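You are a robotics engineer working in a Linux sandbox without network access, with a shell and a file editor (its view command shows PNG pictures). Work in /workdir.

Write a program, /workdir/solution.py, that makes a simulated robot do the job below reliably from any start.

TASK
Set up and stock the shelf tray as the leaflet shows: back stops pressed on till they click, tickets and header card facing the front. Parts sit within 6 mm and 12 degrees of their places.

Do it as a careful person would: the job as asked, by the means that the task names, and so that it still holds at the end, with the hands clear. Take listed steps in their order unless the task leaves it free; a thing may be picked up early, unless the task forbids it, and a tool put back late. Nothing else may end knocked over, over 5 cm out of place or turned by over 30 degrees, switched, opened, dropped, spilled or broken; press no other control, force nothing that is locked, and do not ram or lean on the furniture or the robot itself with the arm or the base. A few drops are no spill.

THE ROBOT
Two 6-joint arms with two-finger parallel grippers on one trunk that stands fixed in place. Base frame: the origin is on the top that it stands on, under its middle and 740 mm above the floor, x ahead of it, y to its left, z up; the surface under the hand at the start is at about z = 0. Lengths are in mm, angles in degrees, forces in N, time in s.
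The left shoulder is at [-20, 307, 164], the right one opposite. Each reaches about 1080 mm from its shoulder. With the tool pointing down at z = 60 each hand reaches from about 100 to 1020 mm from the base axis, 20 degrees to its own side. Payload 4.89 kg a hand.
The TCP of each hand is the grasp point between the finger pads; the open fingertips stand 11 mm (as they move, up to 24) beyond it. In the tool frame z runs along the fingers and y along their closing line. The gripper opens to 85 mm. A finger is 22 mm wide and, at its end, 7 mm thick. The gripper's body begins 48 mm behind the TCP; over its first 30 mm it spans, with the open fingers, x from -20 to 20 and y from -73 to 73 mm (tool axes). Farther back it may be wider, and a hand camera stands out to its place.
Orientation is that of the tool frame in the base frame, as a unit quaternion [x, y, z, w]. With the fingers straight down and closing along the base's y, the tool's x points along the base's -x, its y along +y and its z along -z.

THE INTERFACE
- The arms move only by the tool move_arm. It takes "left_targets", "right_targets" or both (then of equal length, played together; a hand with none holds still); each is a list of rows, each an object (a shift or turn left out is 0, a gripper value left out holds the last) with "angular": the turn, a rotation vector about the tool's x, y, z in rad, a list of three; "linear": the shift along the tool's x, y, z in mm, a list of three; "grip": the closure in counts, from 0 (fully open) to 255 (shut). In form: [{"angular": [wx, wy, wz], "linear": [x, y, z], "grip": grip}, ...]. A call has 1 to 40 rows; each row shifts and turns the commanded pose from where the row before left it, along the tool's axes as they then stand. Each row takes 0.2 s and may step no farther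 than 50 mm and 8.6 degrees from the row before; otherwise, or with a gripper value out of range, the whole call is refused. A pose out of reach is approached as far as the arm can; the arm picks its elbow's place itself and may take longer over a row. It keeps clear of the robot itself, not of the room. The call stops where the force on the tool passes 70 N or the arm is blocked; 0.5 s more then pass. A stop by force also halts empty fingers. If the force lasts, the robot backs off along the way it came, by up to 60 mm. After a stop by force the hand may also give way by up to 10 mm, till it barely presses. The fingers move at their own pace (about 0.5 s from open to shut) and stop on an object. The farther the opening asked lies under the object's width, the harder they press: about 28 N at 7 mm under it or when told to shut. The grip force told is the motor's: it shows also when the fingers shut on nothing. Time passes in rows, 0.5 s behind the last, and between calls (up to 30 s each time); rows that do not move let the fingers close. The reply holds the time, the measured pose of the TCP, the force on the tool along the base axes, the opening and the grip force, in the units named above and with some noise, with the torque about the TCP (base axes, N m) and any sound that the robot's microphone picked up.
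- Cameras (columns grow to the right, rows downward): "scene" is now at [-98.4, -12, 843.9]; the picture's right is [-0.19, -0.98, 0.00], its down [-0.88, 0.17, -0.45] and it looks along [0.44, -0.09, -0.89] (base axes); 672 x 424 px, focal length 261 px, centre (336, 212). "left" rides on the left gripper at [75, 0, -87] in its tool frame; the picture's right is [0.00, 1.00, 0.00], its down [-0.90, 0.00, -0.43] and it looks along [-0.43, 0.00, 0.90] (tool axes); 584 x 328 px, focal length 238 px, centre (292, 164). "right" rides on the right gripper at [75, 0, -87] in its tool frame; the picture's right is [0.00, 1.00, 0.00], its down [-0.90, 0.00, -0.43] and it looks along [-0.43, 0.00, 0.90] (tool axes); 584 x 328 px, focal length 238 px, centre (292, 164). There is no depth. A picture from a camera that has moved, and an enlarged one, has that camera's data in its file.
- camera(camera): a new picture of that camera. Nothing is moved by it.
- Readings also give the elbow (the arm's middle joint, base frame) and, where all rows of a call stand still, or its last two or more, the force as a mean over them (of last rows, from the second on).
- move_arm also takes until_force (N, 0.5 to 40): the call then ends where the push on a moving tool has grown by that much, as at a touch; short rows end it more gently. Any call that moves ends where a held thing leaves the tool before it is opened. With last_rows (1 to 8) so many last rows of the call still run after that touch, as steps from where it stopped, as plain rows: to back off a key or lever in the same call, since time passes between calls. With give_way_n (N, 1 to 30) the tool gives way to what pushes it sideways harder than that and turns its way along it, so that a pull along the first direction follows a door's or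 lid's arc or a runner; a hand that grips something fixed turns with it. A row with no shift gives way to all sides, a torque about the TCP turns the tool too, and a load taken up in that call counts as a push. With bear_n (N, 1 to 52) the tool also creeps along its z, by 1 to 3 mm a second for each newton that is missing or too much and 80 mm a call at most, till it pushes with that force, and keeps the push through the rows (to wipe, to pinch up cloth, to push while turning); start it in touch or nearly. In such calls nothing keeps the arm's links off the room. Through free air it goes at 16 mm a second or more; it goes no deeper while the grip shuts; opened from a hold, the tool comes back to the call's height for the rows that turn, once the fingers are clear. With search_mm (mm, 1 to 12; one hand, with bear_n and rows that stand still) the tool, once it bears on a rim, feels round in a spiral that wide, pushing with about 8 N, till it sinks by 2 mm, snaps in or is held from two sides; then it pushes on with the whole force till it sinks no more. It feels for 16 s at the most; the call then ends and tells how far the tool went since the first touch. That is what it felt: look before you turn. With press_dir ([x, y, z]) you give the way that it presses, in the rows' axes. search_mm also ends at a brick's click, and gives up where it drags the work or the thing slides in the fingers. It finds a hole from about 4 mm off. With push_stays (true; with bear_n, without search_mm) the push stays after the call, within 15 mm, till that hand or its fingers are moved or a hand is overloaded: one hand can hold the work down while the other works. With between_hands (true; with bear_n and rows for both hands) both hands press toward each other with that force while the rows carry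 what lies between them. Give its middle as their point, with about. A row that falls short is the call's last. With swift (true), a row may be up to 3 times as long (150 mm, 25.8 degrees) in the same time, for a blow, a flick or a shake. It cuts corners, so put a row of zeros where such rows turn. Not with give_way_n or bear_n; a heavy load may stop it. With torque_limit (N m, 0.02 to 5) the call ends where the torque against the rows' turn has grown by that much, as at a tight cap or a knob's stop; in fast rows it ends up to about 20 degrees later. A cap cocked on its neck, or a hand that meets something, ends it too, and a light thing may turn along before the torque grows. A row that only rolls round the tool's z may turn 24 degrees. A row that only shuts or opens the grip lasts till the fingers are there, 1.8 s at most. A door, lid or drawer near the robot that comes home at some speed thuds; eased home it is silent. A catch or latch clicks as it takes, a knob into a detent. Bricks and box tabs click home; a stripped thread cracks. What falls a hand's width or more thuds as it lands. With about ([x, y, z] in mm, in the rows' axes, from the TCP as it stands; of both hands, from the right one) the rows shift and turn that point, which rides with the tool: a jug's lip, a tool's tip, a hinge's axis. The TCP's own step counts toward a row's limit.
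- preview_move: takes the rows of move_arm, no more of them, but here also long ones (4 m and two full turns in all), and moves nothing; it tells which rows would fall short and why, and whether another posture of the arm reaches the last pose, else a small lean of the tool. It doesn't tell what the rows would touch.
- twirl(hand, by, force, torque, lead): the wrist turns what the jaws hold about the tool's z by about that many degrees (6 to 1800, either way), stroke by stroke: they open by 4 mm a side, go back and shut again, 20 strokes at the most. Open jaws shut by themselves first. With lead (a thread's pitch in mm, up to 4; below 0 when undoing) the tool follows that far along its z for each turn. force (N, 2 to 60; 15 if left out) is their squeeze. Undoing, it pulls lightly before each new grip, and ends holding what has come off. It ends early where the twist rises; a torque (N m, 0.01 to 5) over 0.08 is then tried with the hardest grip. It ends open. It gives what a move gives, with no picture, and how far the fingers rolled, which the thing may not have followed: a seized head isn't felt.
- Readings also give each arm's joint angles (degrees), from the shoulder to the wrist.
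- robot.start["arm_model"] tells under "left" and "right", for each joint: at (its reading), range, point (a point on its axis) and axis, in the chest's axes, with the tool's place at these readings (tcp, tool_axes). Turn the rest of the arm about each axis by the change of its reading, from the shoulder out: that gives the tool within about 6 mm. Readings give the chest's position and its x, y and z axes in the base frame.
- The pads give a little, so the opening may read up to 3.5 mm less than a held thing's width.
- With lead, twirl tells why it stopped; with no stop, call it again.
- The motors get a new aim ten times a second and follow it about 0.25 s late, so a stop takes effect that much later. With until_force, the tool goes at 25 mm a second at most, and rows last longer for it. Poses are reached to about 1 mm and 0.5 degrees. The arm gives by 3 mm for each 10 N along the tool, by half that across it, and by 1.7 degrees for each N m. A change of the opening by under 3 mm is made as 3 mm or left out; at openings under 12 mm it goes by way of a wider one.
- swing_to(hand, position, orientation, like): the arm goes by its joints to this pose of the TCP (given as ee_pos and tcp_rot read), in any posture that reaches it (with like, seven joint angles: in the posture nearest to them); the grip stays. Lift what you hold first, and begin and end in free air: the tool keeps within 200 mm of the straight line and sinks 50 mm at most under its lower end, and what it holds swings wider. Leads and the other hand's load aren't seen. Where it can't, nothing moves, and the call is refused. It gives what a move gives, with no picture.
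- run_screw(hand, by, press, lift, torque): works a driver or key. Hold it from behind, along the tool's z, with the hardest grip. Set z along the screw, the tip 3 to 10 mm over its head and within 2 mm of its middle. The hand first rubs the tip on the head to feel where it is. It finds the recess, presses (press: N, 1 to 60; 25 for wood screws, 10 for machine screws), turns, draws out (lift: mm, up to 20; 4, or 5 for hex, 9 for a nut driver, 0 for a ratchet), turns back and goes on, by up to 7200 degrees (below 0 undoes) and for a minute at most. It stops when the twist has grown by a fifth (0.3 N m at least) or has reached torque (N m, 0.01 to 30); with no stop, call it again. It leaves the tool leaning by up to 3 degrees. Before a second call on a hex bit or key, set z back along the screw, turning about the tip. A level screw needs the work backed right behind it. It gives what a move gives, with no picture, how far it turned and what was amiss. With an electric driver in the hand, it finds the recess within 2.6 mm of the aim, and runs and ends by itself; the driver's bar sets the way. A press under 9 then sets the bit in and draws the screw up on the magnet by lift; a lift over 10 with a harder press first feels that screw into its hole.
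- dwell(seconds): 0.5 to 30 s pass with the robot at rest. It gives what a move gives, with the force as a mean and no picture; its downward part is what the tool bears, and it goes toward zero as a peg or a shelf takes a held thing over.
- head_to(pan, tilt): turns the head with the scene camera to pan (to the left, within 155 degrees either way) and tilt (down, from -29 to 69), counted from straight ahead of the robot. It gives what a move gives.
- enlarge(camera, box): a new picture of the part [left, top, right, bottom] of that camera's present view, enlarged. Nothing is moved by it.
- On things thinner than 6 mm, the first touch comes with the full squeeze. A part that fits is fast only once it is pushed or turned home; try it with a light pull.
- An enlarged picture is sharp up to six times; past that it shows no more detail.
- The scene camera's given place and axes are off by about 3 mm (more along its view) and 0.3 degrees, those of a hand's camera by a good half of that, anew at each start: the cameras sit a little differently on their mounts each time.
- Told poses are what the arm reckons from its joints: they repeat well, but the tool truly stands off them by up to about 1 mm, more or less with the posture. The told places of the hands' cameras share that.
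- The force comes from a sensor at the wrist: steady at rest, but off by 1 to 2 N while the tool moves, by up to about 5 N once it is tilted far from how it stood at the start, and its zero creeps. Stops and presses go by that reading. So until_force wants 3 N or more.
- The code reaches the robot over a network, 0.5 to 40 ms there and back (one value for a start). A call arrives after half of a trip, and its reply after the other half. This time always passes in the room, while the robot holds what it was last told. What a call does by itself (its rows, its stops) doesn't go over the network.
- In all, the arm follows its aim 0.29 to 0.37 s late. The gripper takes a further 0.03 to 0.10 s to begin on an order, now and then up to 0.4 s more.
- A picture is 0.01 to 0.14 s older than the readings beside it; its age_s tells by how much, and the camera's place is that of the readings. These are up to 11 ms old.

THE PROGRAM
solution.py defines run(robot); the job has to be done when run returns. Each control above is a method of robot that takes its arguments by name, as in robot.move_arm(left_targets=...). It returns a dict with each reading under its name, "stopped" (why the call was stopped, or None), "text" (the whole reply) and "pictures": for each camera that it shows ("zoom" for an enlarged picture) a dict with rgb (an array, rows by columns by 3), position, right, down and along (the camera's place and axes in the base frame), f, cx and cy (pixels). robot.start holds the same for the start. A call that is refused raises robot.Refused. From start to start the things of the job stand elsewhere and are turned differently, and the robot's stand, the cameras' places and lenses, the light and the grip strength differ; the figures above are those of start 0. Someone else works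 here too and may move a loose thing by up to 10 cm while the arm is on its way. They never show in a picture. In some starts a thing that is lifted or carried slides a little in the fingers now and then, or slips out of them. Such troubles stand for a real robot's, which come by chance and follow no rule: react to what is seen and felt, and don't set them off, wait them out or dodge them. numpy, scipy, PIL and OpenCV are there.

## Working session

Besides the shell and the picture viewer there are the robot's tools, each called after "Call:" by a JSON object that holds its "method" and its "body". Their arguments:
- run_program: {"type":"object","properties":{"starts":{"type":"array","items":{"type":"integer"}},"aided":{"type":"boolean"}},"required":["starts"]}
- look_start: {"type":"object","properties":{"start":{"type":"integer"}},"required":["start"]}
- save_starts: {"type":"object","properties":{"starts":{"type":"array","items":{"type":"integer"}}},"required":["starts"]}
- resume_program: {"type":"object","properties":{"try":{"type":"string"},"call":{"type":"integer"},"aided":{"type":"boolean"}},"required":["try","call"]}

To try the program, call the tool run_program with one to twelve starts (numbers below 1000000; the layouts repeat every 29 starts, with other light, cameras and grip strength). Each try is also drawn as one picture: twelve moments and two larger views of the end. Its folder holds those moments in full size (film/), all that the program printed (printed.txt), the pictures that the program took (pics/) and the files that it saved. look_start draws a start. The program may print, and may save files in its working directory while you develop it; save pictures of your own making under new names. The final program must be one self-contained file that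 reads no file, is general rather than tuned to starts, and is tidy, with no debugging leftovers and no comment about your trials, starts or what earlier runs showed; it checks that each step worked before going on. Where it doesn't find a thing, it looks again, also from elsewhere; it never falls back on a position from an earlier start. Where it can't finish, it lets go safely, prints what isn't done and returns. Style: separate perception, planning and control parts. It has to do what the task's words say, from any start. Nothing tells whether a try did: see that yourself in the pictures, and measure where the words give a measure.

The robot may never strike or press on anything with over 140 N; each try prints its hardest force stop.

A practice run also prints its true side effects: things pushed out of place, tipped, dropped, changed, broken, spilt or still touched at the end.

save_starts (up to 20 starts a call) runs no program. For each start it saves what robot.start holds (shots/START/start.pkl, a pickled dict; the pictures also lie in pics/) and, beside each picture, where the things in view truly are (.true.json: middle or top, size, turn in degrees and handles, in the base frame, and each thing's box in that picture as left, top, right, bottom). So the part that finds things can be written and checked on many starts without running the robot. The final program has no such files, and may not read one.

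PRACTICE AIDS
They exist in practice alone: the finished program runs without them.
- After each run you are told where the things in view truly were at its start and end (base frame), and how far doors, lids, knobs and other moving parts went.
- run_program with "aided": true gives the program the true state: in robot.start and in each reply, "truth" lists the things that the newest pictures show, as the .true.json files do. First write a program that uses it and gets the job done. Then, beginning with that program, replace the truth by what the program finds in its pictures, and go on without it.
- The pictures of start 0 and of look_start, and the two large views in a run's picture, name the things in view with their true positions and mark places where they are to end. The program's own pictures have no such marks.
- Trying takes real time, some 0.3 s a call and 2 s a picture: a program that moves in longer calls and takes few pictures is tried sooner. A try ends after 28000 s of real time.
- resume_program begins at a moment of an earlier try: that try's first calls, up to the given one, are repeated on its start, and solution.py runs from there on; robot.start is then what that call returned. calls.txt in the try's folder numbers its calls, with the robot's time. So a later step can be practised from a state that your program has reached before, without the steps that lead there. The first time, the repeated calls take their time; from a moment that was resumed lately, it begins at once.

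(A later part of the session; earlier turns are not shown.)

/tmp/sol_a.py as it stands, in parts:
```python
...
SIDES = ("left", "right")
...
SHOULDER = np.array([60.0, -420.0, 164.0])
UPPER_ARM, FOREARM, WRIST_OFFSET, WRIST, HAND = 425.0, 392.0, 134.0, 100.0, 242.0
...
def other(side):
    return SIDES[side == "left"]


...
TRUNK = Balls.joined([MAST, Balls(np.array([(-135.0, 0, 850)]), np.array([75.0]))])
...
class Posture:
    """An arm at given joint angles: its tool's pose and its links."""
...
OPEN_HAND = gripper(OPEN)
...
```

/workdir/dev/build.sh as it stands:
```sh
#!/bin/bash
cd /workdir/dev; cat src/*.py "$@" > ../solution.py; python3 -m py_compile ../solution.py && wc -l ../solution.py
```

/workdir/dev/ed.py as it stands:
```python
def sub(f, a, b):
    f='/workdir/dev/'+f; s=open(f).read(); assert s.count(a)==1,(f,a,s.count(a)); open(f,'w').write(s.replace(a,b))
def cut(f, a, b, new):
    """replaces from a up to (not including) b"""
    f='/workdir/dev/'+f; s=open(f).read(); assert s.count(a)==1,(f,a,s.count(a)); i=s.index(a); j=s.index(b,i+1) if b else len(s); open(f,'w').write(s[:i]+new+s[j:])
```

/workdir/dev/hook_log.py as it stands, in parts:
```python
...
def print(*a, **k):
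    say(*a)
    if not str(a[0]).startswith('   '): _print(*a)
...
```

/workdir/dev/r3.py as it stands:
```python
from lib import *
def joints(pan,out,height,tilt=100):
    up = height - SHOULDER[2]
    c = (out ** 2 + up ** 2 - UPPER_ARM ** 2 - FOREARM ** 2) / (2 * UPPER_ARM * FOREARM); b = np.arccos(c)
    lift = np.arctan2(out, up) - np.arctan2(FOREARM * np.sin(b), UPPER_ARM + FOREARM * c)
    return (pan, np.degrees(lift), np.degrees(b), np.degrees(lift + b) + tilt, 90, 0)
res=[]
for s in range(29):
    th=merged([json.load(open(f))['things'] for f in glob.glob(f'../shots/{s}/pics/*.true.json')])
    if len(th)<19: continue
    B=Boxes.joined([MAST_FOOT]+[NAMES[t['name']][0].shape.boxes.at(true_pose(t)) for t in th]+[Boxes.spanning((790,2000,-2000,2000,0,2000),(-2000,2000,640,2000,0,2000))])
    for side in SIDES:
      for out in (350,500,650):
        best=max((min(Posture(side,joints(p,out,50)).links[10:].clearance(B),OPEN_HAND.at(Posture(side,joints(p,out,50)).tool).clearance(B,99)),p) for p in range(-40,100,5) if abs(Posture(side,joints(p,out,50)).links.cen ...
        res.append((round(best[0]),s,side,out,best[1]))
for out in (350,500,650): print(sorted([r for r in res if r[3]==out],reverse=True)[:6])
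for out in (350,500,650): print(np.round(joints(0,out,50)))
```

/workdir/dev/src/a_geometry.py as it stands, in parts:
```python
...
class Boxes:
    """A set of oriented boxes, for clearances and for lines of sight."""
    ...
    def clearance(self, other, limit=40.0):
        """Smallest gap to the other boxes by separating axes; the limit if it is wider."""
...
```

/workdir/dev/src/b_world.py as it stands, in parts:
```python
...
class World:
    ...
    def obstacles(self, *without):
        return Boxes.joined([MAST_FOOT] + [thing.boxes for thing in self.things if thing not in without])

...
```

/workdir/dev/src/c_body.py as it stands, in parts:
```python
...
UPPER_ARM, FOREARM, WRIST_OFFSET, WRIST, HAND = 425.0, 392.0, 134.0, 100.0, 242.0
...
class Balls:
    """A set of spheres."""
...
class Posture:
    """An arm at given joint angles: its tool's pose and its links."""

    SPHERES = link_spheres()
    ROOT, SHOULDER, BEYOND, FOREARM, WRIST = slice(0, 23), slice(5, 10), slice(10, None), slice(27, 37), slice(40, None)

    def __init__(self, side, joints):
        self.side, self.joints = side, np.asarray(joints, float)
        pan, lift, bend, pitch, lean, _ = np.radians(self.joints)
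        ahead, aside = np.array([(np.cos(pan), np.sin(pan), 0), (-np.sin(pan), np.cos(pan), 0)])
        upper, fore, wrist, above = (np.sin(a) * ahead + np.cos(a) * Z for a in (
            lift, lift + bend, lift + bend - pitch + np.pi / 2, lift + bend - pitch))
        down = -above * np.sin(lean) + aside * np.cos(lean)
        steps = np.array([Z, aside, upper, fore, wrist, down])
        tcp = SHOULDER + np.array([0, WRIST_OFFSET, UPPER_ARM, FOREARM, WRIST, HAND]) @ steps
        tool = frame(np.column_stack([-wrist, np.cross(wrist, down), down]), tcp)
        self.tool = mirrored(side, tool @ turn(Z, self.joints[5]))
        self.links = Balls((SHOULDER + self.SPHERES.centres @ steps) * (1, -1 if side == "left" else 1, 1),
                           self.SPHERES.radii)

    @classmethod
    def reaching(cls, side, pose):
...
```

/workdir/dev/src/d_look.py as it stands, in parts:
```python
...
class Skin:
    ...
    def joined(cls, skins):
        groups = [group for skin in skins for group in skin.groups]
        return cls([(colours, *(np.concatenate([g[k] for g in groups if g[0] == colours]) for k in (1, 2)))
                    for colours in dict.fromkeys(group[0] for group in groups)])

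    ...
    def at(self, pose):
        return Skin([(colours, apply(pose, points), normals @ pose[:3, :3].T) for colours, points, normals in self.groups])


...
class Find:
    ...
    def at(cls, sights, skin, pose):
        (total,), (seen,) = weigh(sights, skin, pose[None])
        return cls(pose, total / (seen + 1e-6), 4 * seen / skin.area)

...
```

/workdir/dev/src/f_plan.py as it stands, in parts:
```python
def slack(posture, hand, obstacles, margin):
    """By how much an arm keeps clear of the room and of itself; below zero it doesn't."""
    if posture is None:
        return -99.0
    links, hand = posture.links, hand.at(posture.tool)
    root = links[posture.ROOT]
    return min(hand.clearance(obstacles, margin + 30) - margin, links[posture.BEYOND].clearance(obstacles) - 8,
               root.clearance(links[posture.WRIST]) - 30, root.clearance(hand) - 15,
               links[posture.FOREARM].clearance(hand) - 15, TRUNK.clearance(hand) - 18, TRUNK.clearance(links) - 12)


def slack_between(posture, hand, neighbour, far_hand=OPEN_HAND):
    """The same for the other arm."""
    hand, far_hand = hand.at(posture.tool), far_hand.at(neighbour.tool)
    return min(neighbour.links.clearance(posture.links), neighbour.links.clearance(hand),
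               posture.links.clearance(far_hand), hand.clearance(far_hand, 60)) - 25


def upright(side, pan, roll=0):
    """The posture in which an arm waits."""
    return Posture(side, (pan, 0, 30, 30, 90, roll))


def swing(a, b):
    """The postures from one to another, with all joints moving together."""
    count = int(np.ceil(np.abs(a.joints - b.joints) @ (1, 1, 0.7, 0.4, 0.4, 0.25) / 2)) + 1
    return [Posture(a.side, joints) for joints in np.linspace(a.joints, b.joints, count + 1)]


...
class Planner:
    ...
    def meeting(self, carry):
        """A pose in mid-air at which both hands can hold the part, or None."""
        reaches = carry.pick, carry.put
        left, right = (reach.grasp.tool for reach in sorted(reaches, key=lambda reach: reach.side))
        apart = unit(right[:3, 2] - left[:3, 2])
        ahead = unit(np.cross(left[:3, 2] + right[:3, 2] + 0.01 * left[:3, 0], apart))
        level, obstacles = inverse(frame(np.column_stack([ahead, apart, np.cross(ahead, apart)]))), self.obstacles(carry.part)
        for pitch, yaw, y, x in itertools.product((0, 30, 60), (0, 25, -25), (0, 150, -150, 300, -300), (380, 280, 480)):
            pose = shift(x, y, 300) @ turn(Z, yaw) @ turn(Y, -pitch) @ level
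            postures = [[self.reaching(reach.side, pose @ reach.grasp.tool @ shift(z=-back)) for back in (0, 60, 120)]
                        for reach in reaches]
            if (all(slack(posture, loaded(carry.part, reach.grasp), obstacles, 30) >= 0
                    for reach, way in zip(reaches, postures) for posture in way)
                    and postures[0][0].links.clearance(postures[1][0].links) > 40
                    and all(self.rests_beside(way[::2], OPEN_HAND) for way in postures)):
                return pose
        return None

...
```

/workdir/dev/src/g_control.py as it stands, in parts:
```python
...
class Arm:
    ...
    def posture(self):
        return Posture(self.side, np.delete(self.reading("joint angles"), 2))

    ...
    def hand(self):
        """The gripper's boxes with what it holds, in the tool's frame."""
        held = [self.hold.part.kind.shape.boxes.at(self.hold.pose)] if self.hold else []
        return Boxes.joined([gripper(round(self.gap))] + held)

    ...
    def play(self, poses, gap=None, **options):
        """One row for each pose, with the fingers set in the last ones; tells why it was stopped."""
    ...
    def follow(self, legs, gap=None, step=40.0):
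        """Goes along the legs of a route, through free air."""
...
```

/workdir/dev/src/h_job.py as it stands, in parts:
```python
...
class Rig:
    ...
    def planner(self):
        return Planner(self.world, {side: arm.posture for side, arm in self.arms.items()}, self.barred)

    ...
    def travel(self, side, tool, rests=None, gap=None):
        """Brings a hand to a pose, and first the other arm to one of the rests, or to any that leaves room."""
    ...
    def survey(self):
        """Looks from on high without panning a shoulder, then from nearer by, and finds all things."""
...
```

```bash
cd /workdir/dev; sed -i 's/if len(th)<19: continue/if len(th)<15: continue/; s/tilt=100/tilt=85/' r3.py; python3 r3.py
```

```text
[(99, 23, 'right', 350, -35), (99, 16, 'right', 350, -40), (99, 14, 'right', 350, -30), (99, 13, 'right', 350, -30), (99, 12, 'left', 350, 0), (99, 8, 'right', 350, -30)]
[(27, 3, 'left', 500, 20), (16, 13, 'right', 500, 15), (16, 10, 'right', 500, 15), (16, 10, 'left', 500, 15), (16, 7, 'left', 500, 15), (9, 1, 'left', 500, 15)]
[(73, 13, 'left', 650, 85), (73, 11, 'left', 650, 85), (73, 2, 'left', 650, 85), (73, 0, 'right', 650, 85), (72, 17, 'left', 650, 85), (71, 28, 'right', 650, 90)]
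[  0.  49. 127. 261.  90.   0.]
[  0.  55. 102. 242.  90.   0.]
[  0.  65.  72. 223.  90.   0.]
```

```bash
cd /workdir/dev; cat > hook_probe.py <<'E'


def MAIN(job):
    job.survey()
    def joints(pan, out, height, tilt=85):
        up = height - SHOULDER[2]
        c = (out ** 2 + up ** 2 - UPPER_ARM ** 2 - FOREARM ** 2) / (2 * UPPER_ARM * FOREARM); b = np.arccos(c)
        lift = np.arctan2(out, up) - np.arctan2(FOREARM * np.sin(b), UPPER_ARM + FOREARM * c)
        return (pan, np.degrees(lift), np.degrees(b), np.degrees(lift + b) + tilt, 90, 0)
    pl = job.planner(); ob = Boxes.joined([job.world.obstacles(), job.world.room()[1:]]); (n, f), (r, l) = job.world.table
    for out in (330, 450, 560, 680):
        options = []
        for side in SIDES:
            for pan in range(-120, 100, 4):
                p = Posture(side, joints(pan, out, 45)); x, y, _ = p.links.centres[39]
                if x > n + 70 and r + 70 < y < l - 70:
                    options.append((min(p.links[10:].clearance(ob), OPEN_HAND.at(p.tool).clearance(ob, 99), p.links.clearance(TRUNK), p.links.clearance(upright(other(side), -45).links) - 20), side, pan))
        room, side, pan = max(options); print('probe', out, round(room), side, pan)
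        if room < 35: continue
        arm = job.arms[side]
        def goto(j): arm.follow([[p.tool for p in swing(arm.posture, Posture(side, j))]], step=30)
        try:
            job.travel(other(side), upright(other(side), -45).tool)
            job.travel(side, upright(side, pan).tool, [job.arms[other(side)].posture]) if False else goto(upright(side, arm.posture.joints[0]).joints)
            goto(upright(side, pan).joints); goto(joints(pan, out, 450)); goto(joints(pan, out, 250)); goto(joints(pan, out, 100))
            for h in np.arange(90, 25, -2.0):
                arm.play([Posture(side, joints(pan, out, h)).tool])
                L = arm.posture.links; low = L.centres[10:, 2] - L.radii[10:]
                if 'leant' in arm.readings['text'] or arm.readings['stopped']:
                    print('touch', out, h, L.centres[39].round(1), arm.posture.joints.round(1), 'fore angle', round(sum(arm.posture.joints[1:3]), 1), 'lowest', 10 + low.argmin(), low.min().round(1), arm.readings['text'].split('\n')[-1][-100:], arm.readings['stopped'])
                    break
            goto(joints(pan, out, 250)); goto(joints(pan, out, 450)); goto(upright(side, pan).joints)
        except Setback as e: print(e)
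E
./build.sh hook_log.py hook_probe.py
```

```text
2370 ../solution.py
```

Call:
{"method": "run_program", "body": {"starts": [13,12], "aided": true}}

```text
start 13: the program ran to its end; ended at 87 s after 35 calls; force stops 0; side effects: none; picture: runs/022_start13/film.png
truly, at the start (base frame, mm): shelf tray plate middle [328.0, 200.0, 18.0], turned -90.0 degrees; lane divider middle [250.0, 377.0, 36.0], turned -4.0 degrees; lane divider middle [253.0, 411.0, 36.0], turned -4.0 degrees; lane divider middle [255.0, 445.0, 36.0], turned -4.0 degrees; lane divider middle [257.0, 479.0, 36.0], turned -4.0 degrees; front fence middle [490.0, 168.0, 26.0], turned -93.0 degrees; header card middle [418.0, -176.0, 73.0], turned -75.0 degrees; mini liner carton middle [367.0, 9.0, 44.0], turned 175.0 degrees; purple price ticket middle [288.0, -166.0, 24.0], turned -82.0 degrees; cotton swab carton middle [165.0, -16.0, 44.0], turned 178.0 degrees; green price ticket middle [267.0, -17.0, 24.0], turned -82.0 degrees; fabric plaster carton middle [149.0, 108.0, 44.0], turned -37.0 degrees; red price ticket middle [278.0, -91.0, 24.0], turned -82.0 degrees; back stop middle [171.0, 598.0, 8.0], turned 156.0 degrees; back stop middle [243.0, 565.0, 36.0], turned -126.0 degrees; back stop middle [396.0, 584.0, 8.0], turned -95.0 degrees
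truly, at the end (base frame, mm): shelf tray plate middle [328.0, 200.0, 18.0], turned -90.0 degrees; lane divider middle [250.0, 377.0, 36.0], turned -4.0 degrees; lane divider middle [253.0, 411.0, 36.0], turned -4.0 degrees; lane divider middle [255.0, 445.0, 36.0], turned -4.0 degrees; lane divider middle [257.0, 479.0, 36.0], turned -4.0 degrees; front fence middle [490.0, 168.0, 26.0], turned -93.0 degrees; header card middle [418.0, -176.0, 73.0], turned -75.0 degrees; mini liner carton middle [367.0, 9.0, 44.0], turned 175.0 degrees; purple price ticket middle [288.0, -166.0, 24.0], turned -82.0 degrees; cotton swab carton middle [165.0, -16.0, 44.0], turned 178.0 degrees; green price ticket middle [267.0, -17.0, 24.0], turned -82.0 degrees; fabric plaster carton middle [149.0, 108.0, 44.0], turned -37.0 degrees; red price ticket middle [278.0, -91.0, 24.0], turned -82.0 degrees; back stop middle [171.0, 598.0, 8.0], turned 156.0 degrees; back stop middle [243.0, 565.0, 36.0], turned -126.0 degrees; back stop middle [396.0, 584.0, 8.0], turned -95.0 degrees
probe 330 24 left -64
probe 450 31 left -48
probe 560 6 left -44
probe 680 -7 left 40

start 12: the program ran to its end; ended at 87 s after 35 calls; force stops 0; side effects: none; picture: runs/022_start12/film.png
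truly, at the start (base frame, mm): shelf tray plate middle [250.0, -204.0, 18.0], turned 118.0 degrees; lane divider middle [278.0, 18.0, 36.0], turned 6.0 degrees; lane divider middle [275.0, 52.0, 36.0], turned 6.0 degrees; lane divider middle [271.0, 85.0, 36.0], turned 6.0 degrees; lane divider middle [267.0, 119.0, 36.0], turned 6.0 degrees; front fence middle [457.0, -279.0, 26.0], turned -94.0 degrees; header card middle [571.0, -476.0, 73.0], turned -109.0 degrees; mini liner carton middle [421.0, -560.0, 44.0], turned -180.0 degrees; purple price ticket middle [278.0, -587.0, 24.0], turned -91.0 degrees; cotton swab carton middle [405.0, -653.0, 44.0], turned -131.0 degrees; fabric plaster carton middle [117.0, -601.0, 44.0], turned 125.0 degrees; red price ticket middle [279.0, -512.0, 24.0], turned -91.0 degrees; back stop middle [147.0, 71.0, 36.0], turned -130.0 degrees; back stop middle [259.0, 211.0, 36.0], turned -121.0 degrees; back stop middle [440.0, 125.0, 36.0], turned -45.0 degrees; shelf tray leaflet middle [659.0, -123.0, 133.0], turned -92.0 degrees
truly, at the end (base frame, mm): shelf tray plate middle [250.0, -204.0, 18.0], turned 118.0 degrees; lane divider middle [278.0, 18.0, 36.0], turned 6.0 degrees; lane divider middle [275.0, 52.0, 36.0], turned 6.0 degrees; lane divider middle [271.0, 85.0, 36.0], turned 6.0 degrees; lane divider middle [267.0, 119.0, 36.0], turned 6.0 degrees; front fence middle [457.0, -279.0, 26.0], turned -94.0 degrees; header card middle [571.0, -476.0, 73.0], turned -109.0 degrees; mini liner carton middle [421.0, -560.0, 44.0], turned -180.0 degrees; purple price ticket middle [278.0, -587.0, 24.0], turned -91.0 degrees; cotton swab carton middle [405.0, -653.0, 44.0], turned -131.0 degrees; green price ticket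 middle [281.0, -437.0, 24.0], turned -91.0 degrees; fabric plaster carton middle [117.0, -601.0, 44.0], turned 125.0 degrees; red price ticket middle [279.0, -512.0, 24.0], turned -91.0 degrees; back stop middle [147.0, 71.0, 36.0], turned -130.0 degrees; back stop middle [259.0, 211.0, 36.0], turned -121.0 degrees; back stop middle [440.0, 125.0, 36.0], turned -45.0 degrees
probe 330 85 right -100
there is no way for the left arm
probe 450 64 right -68
there is no way for the left arm
probe 560 33 right -48
probe 680 -17 left 48
```

```bash
cd /workdir/dev; python3 - <<'E'
from ed import *
f='hook_probe.py'
s=open(f).read()
s=s.replace("job.travel(other(side), upright(other(side), -45).tool)","job.travel(other(side), upright(other(side), 0).tool)").replace("upright(other(side), -45).links","upright(other(side), 0).links").replace("room < 35","room < 28")
s=s.replace("job.travel(side, upright(side, pan).tool, [job.arms[other(side)].posture]) if False else goto(upright(side, arm.posture.joints[0]).joints)","job.travel(side, upright(side, 0).tool, [job.arms[other(side)].posture])")
open(f,'w').write(s)
E
./build.sh hook_log.py hook_probe.py
```

```text
2370 ../solution.py
```

Call:
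{"method": "run_program", "body": {"starts": [12], "aided": true}}

```text
start 12: the program ran to its end; ended at 241 s after 102 calls; force stops 0; side effects: none; picture: runs/023_start12/film.png
truly, at the start (base frame, mm): shelf tray plate middle [250.0, -204.0, 18.0], turned 118.0 degrees; lane divider middle [278.0, 18.0, 36.0], turned 6.0 degrees; lane divider middle [275.0, 52.0, 36.0], turned 6.0 degrees; lane divider middle [271.0, 85.0, 36.0], turned 6.0 degrees; lane divider middle [267.0, 119.0, 36.0], turned 6.0 degrees; front fence middle [457.0, -279.0, 26.0], turned -94.0 degrees; header card middle [571.0, -476.0, 73.0], turned -109.0 degrees; mini liner carton middle [421.0, -560.0, 44.0], turned -180.0 degrees; purple price ticket middle [278.0, -587.0, 24.0], turned -91.0 degrees; cotton swab carton middle [405.0, -653.0, 44.0], turned -131.0 degrees; fabric plaster carton middle [117.0, -601.0, 44.0], turned 125.0 degrees; red price ticket middle [279.0, -512.0, 24.0], turned -91.0 degrees; back stop middle [147.0, 71.0, 36.0], turned -130.0 degrees; back stop middle [259.0, 211.0, 36.0], turned -121.0 degrees; back stop middle [440.0, 125.0, 36.0], turned -45.0 degrees; shelf tray leaflet middle [659.0, -123.0, 133.0], turned -92.0 degrees
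truly, at the end (base frame, mm): shelf tray plate middle [250.0, -204.0, 18.0], turned 118.0 degrees; lane divider middle [278.0, 18.0, 36.0], turned 6.0 degrees; lane divider middle [275.0, 52.0, 36.0], turned 6.0 degrees; lane divider middle [271.0, 85.0, 36.0], turned 6.0 degrees; lane divider middle [267.0, 119.0, 36.0], turned 6.0 degrees; front fence middle [457.0, -279.0, 26.0], turned -94.0 degrees; header card middle [571.0, -476.0, 73.0], turned -109.0 degrees; mini liner carton middle [421.0, -560.0, 44.0], turned -180.0 degrees; purple price ticket middle [278.0, -587.0, 24.0], turned -91.0 degrees; cotton swab carton middle [405.0, -653.0, 44.0], turned -131.0 degrees; green price ticket middle [281.0, -437.0, 24.0], turned -91.0 degrees; fabric plaster carton middle [117.0, -601.0, 44.0], turned 125.0 degrees; red price ticket middle [279.0, -512.0, 24.0], turned -91.0 degrees; back stop middle [147.0, 71.0, 36.0], turned -130.0 degrees; back stop middle [259.0, 211.0, 36.0], turned -121.0 degrees; back stop middle [440.0, 125.0, 36.0], turned -45.0 degrees
probe 330 85 right -100
touch 330 68.0 [   9.  -746.4   68. ] [-1.001e+02  4.600e+01  1.304e+02  2.615e+02  8.970e+01 -1.000e-01] fore angle 176.4 lowest 45 14.0 hardest press of base, trunk or arm so far: 35 N None
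probe 450 64 right -68
touch 450 68.0 [ 236.  -834.9   68.6] [-67.9  49.6 111.5 246.3  90.2   0. ] fore angle 161.1 lowest 45 14.6 hardest press of base, trunk or arm so far: 36 N None
probe 560 33 right -48
touch 560 66.0 [ 440.4 -832.    67. ] [-4.800e+01  5.630e+01  9.180e+01  2.332e+02  9.010e+01 -1.000e-01] fore angle 148.1 lowest 45 13.1 hardest press of base, trunk or arm so far: 36 N None
probe 680 -16 left 48
```

```bash
cd /workdir/dev; grep leant ../runs/023_start12/trace.txt | cut -c1-260; cat allfeas.sh; sed -n 40,70p feas.py; cat ed.py; time ./allfeas.sh > /tmp/feas_old.txt 2>&1; cat /tmp/feas_old.txt | cut -c1-200
```

```text
#54 t149 r MAIN [91.6, -1014.6, 148.7] F[3.1, -2.9, -0.5] T[-0.01, 0.06, -0.52] g85.3/0.0  the right forearm leant on something, up to 35 N hardest press of base, trunk or arm so far: 35 N
#55 t151 r goto<MAIN [91.2, -1014.5, 328.0] F[2.8, -3.1, -1.4] T[-0.12, 0.07, -0.54] g85.3/0.0  the right forearm leant on something, up to 36 N hardest press of base, trunk or arm so far: 36 N
#76 t189 r MAIN [446.5, -1018.7, 147.7] F[2.1, -2.5, -0.6] T[0.0, 0.02, -0.19] g85.3/0.1  the right forearm leant on something, up to 14 N hardest press of base, trunk or arm so far: 36 N
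#77 t191 r goto<MAIN [446.8, -1019.1, 328.4] F[1.9, -2.6, -1.3] T[-0.09, 0.01, -0.15] g85.3/0.0  the right forearm leant on something, up to 15 N hardest press of base, trunk or arm so far: 36 N
#99 t230 r MAIN [701.7, -932.8, 146.6] F[0.8, -1.4, -0.5] T[0.01, -0.01, 0.02] g85.3/0.1  the right forearm leant on something, up to 17 N hardest press of base, trunk or arm so far: 36 N
#100 t233 r goto<MAIN [700.9, -932.2, 328.0] F[1.5, -1.7, -0.7] T[-0.02, -0.01, -0.05] g85.3/0.1  the right forearm leant on something, up to 18 N hardest press of base, trunk or arm so far: 36 N
#!/bin/bash
export OMP_NUM_THREADS=1 OPENBLAS_NUM_THREADS=1; cd /workdir/dev
echo ${@:-$(seq 0 28)} | tr ' ' '\n' | xargs -P2 -I{} sh -c 'timeout 200 python3 feas.py "[{}]" || echo {} TIMEOUT' 2>&1 | sort -n
            if cy is None:
                slot=empty[0];p=next(p for p in w.loose_parts if p.kind is kind and p.colour==slot.colour);txt+=f'FAIL({p.name}@{p.position[:2].round()})';p.pose,p.carrier,p.slot=w.plate.pose@slot.seat,w.plate,slot;continue
            p=cy.part;a,b=(Posture.reaching(r.side,shift(z=40)@r.tool) for r in (cy.pick,cy.put))
            r=cy.meeting is not None or next((r for r in (P.route(a,b,loaded(p,cy.pick.grasp),q,OPEN_HAND,p) for q in cy.put.rests) if r),None)
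            txt+=f"{cy.pick.side[0]}{'H' if cy.meeting is not None else ''}{cy.cost:.0f}"+('!' if r is None else '+' if r is not True and len(r)>3 else '')+('' if cy.spot.carrier is w.plate else '>')
            now[b.side]=b;now[other(b.side)]=min(cy.put.rests,key=lambda q:abs(q.joints[0]-now[q.side].joints[0]))
            vars(p).update(vars(cy.spot))
        out.append(txt)
    print(head,' '.join(out),f'{time.time()-t0:.0f}s',flush=True)
def sub(f, a, b):
    f='/workdir/dev/'+f; s=open(f).read(); assert s.count(a)==1,(f,a,s.count(a)); open(f,'w').write(s.replace(a,b))
def cut(f, a, b, new):
    """replaces from a up to (not including) b"""
    f='/workdir/dev/'+f; s=open(f).read(); assert s.count(a)==1,(f,a,s.count(a)); i=s.index(a); j=s.index(b,i+1) if b else len(s); open(f,'w').write(s[:i]+new+s[j:])
0 TIMEOUT
1 wall700 [[-170, 169], [-169, 170]] r18>l2l11>l2l12>l2 l3r3l3l2 l2 r2r2l2 r4l4l4 r2 25s
2 wall650 [[-169, 170], [-170, 169]] l2l2r3 l3l3l3r2 l1 r2r3 l4l5l11>l4 r2 11s
3 wall600 [[-170, 169], [-15, 169]] l2l2rH17 r3r3r3r2 l2 l14!>l16>r2r2l4 l5l6r8>l5 r2 22s
4 wall800 [[-170, 169], [2, 169]] l4l12>l2 l3l3l3l1 r1 r10>r2r2r2 l2r2l4 r2 19s
5 wall800 [[-170, 169], [-170, 170]] l2l11>l2 l3r4r4r4 l2 r2r2r3 l3l4l5 r2 19s
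6 wall750 [[-170, 169], [-169, 170]] l2l2l12>l2 r4r4r4r4 r2 r7>l2r3l4 r3r4l5 r2 14s
7 wall600 [[-170, 169], [-169, 169]] l2l2l2 r3r3r3r2 r2 r2r2 l8r17>l8r16>l8 r2 12s
8 wall900 [[-169, 170], [-170, 170]] l3l2r21>l2 l8l2l3l2 l2 l2l2r2 r3r3l3 l2 28s
9 wall600 [[-169, 170], [-170, 169]] l2r5l12>l2 l3l3l3r2 l1 r2r2l2  r2 14s
10 wall700 [[-170, 169], [-170, 170]] rH18l12>l2l12>l2 l3l2r4r4 l2 r2r3l3 r3l5l5 r2 18s
11 wall750 [[-170, 169], [-51, 170]] l2r3l18>l2 l3l2l3l2 r2 r10>r2r2l2 l3l3l3 r2 14s
12 wall500 [[-169, 170], [-170, 170]] r2r2r2 r3r3r3r2 r2 r8>r2r2r3 r4l6r7 r3 14s
13 wall900 [[-169, 170], [-169, 169]] l3l12>l2lH16 l3r5r5l3 r1 l2r3l3 l2r2r4 l2 14s
14 wall800 [[-169, 170], [-169, 170]]  l3l3l4l3 r1 l2l3r8 r2l2l3 l1 12s
15 wall600 [[-169, 169], [-169, 170]] r2r4l12>l2 l3l3l3l2 r2 r2r3l3 l5l6l6 r2 11s
16 wall700 [[-169, 170], [-170, 169]] l2r3FAIL(back stop@[124. 333.]) l3l3l3l2 r2 l2r2r3 r2l4l5 r2 10s
17 wall700 [[-169, 170], [-169, 170]] l2r3lH18 l3l3l3l2 r2 r2r3 r4r4l5 r2 17s
18 wall700 [[-169, 170], [-169, 169]] l2l2l13>l2 l3l3l3l2 l1 r2l2l2 r2l4l7 r2 12s
19 wall900 [[-170, 169], [-169, 169]] l2l5l12>l2 l3l2l4l3 l2 l2l3l3 r3r4r4 l3 15s
20 wall800 [[-169, 170], [-170, 169]] l12>l2 l3l3l3l2 l2 r2r2r3 r3r3r3 l2 10s
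21 wall900 [[-169, 170], [-170, 170]] l2l2l12>l2 l3l3l3l2 l2 l2l2l3 r2l2r4 l2 11s
22 wall700 [[-170, 169], [-169, 170]] l2l12>l2l12>l2 l3l2l4r3 r1 r2r3r3 r2r2l4 r2 13s
23 wall750 [[-169, 170], [-169, 169]] l11>l2l11>l2 l3l2l3l2 l2 r2r2r3 l3r3l4 r2 14s
24 wall750 [[-169, 170], [-169, 170]] l2l2 r3l3l3l2 r2 r2l2r2 l3l4l4 r2 11s
25 wall600 [[-169, 170], [-170, 170]] l2r3lH16 l3r3r3r2 l2 r2r2r3  r2 8s
26 wall900 [[-170, 169], [-169, 170]] l2lH17 l3l3l3l4 l2 l9>l3r3r3 l3l3r5 r2 13s
27 wall700 [[-169, 170], [-170, 169]] l2l2l12>l2 l3l2l3l2 r2 r2r2r2 r3l4FAIL(red ticket@[ 189. -375.]) r2 23s
28 wall700 [[-170, 170], [-169, 170]] l2l13>l2l12>l2 l6r3r3r2 l2 r2r2 r3r3l5 r2 15s
real	5m22.801s
user	10m36.014s
sys	0m2.828s
```

```bash
cd /workdir/dev; python3 - <<'E'
from ed import *
sub('src/c_body.py','''    ROOT, SHOULDER, BEYOND, FOREARM, WRIST = slice(0, 23), slice(5, 10), slice(10, None), slice(27, 37), slice(40, None)
''','''    ROOT, SHOULDER, BEYOND, FOREARM, WRIST = slice(0, 23), slice(5, 10), slice(10, None), slice(27, 37), slice(40, None)
    HULL_RADII = np.maximum(SPHERES.radii, np.repeat((0, 68, 0), (14, 36, 5)))      # the links' covers stand out
''')
sub('src/c_body.py','''                           self.SPHERES.radii)
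''','''                           self.SPHERES.radii)
        self.hull = Balls(self.links.centres, self.HULL_RADII)
''')
sub('src/f_plan.py','''links[posture.BEYOND].clearance(obstacles) - 8,''','''posture.hull[posture.BEYOND].clearance(obstacles) - 8,''')
sub('src/f_plan.py','''TRUNK.clearance(links) - 12)''','''TRUNK.clearance(posture.hull) - 8)''')
sub('src/f_plan.py','''    return min(neighbour.links.clearance(posture.links), neighbour.links.clearance(hand),
               posture.links.clearance(far_hand), hand.clearance(far_hand, 60)) - 25
''','''    return min(neighbour.hull.clearance(posture.hull), neighbour.hull.clearance(hand),
               posture.hull.clearance(far_hand), hand.clearance(far_hand, 60) - 10) - 15
''')
sub('src/f_plan.py','''postures[0][0].links.clearance(postures[1][0].links) > 40''','''postures[0][0].hull.clearance(postures[1][0].hull) > 25''')
E
ls -d ../runs/*/log.pkl | wc -l; for f in ../runs/*/log.pkl; do dirname $f | xargs basename; done | sed 's/_start/ /' | awk '{a[$1]=a[$1]" "$2} END{for(k in a) print k,a[k]}' | sort; du -sh ../runs; df -h /workdir | tail -1
```

```text
42
005  22
006  22
007  22
009  22
011  22
012  22
014  10 12 17 2 26 3 5 8
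015  14
016  14
017  17 3
018  1 13 22 5
019  30 35 38 48 50 53
020  1 13 2 22 4 6
021  1 11 13 7 9
022  12 13
023  12
1.5G	../runs
/dev/vda        252G  3.0G   79G   4% /
```

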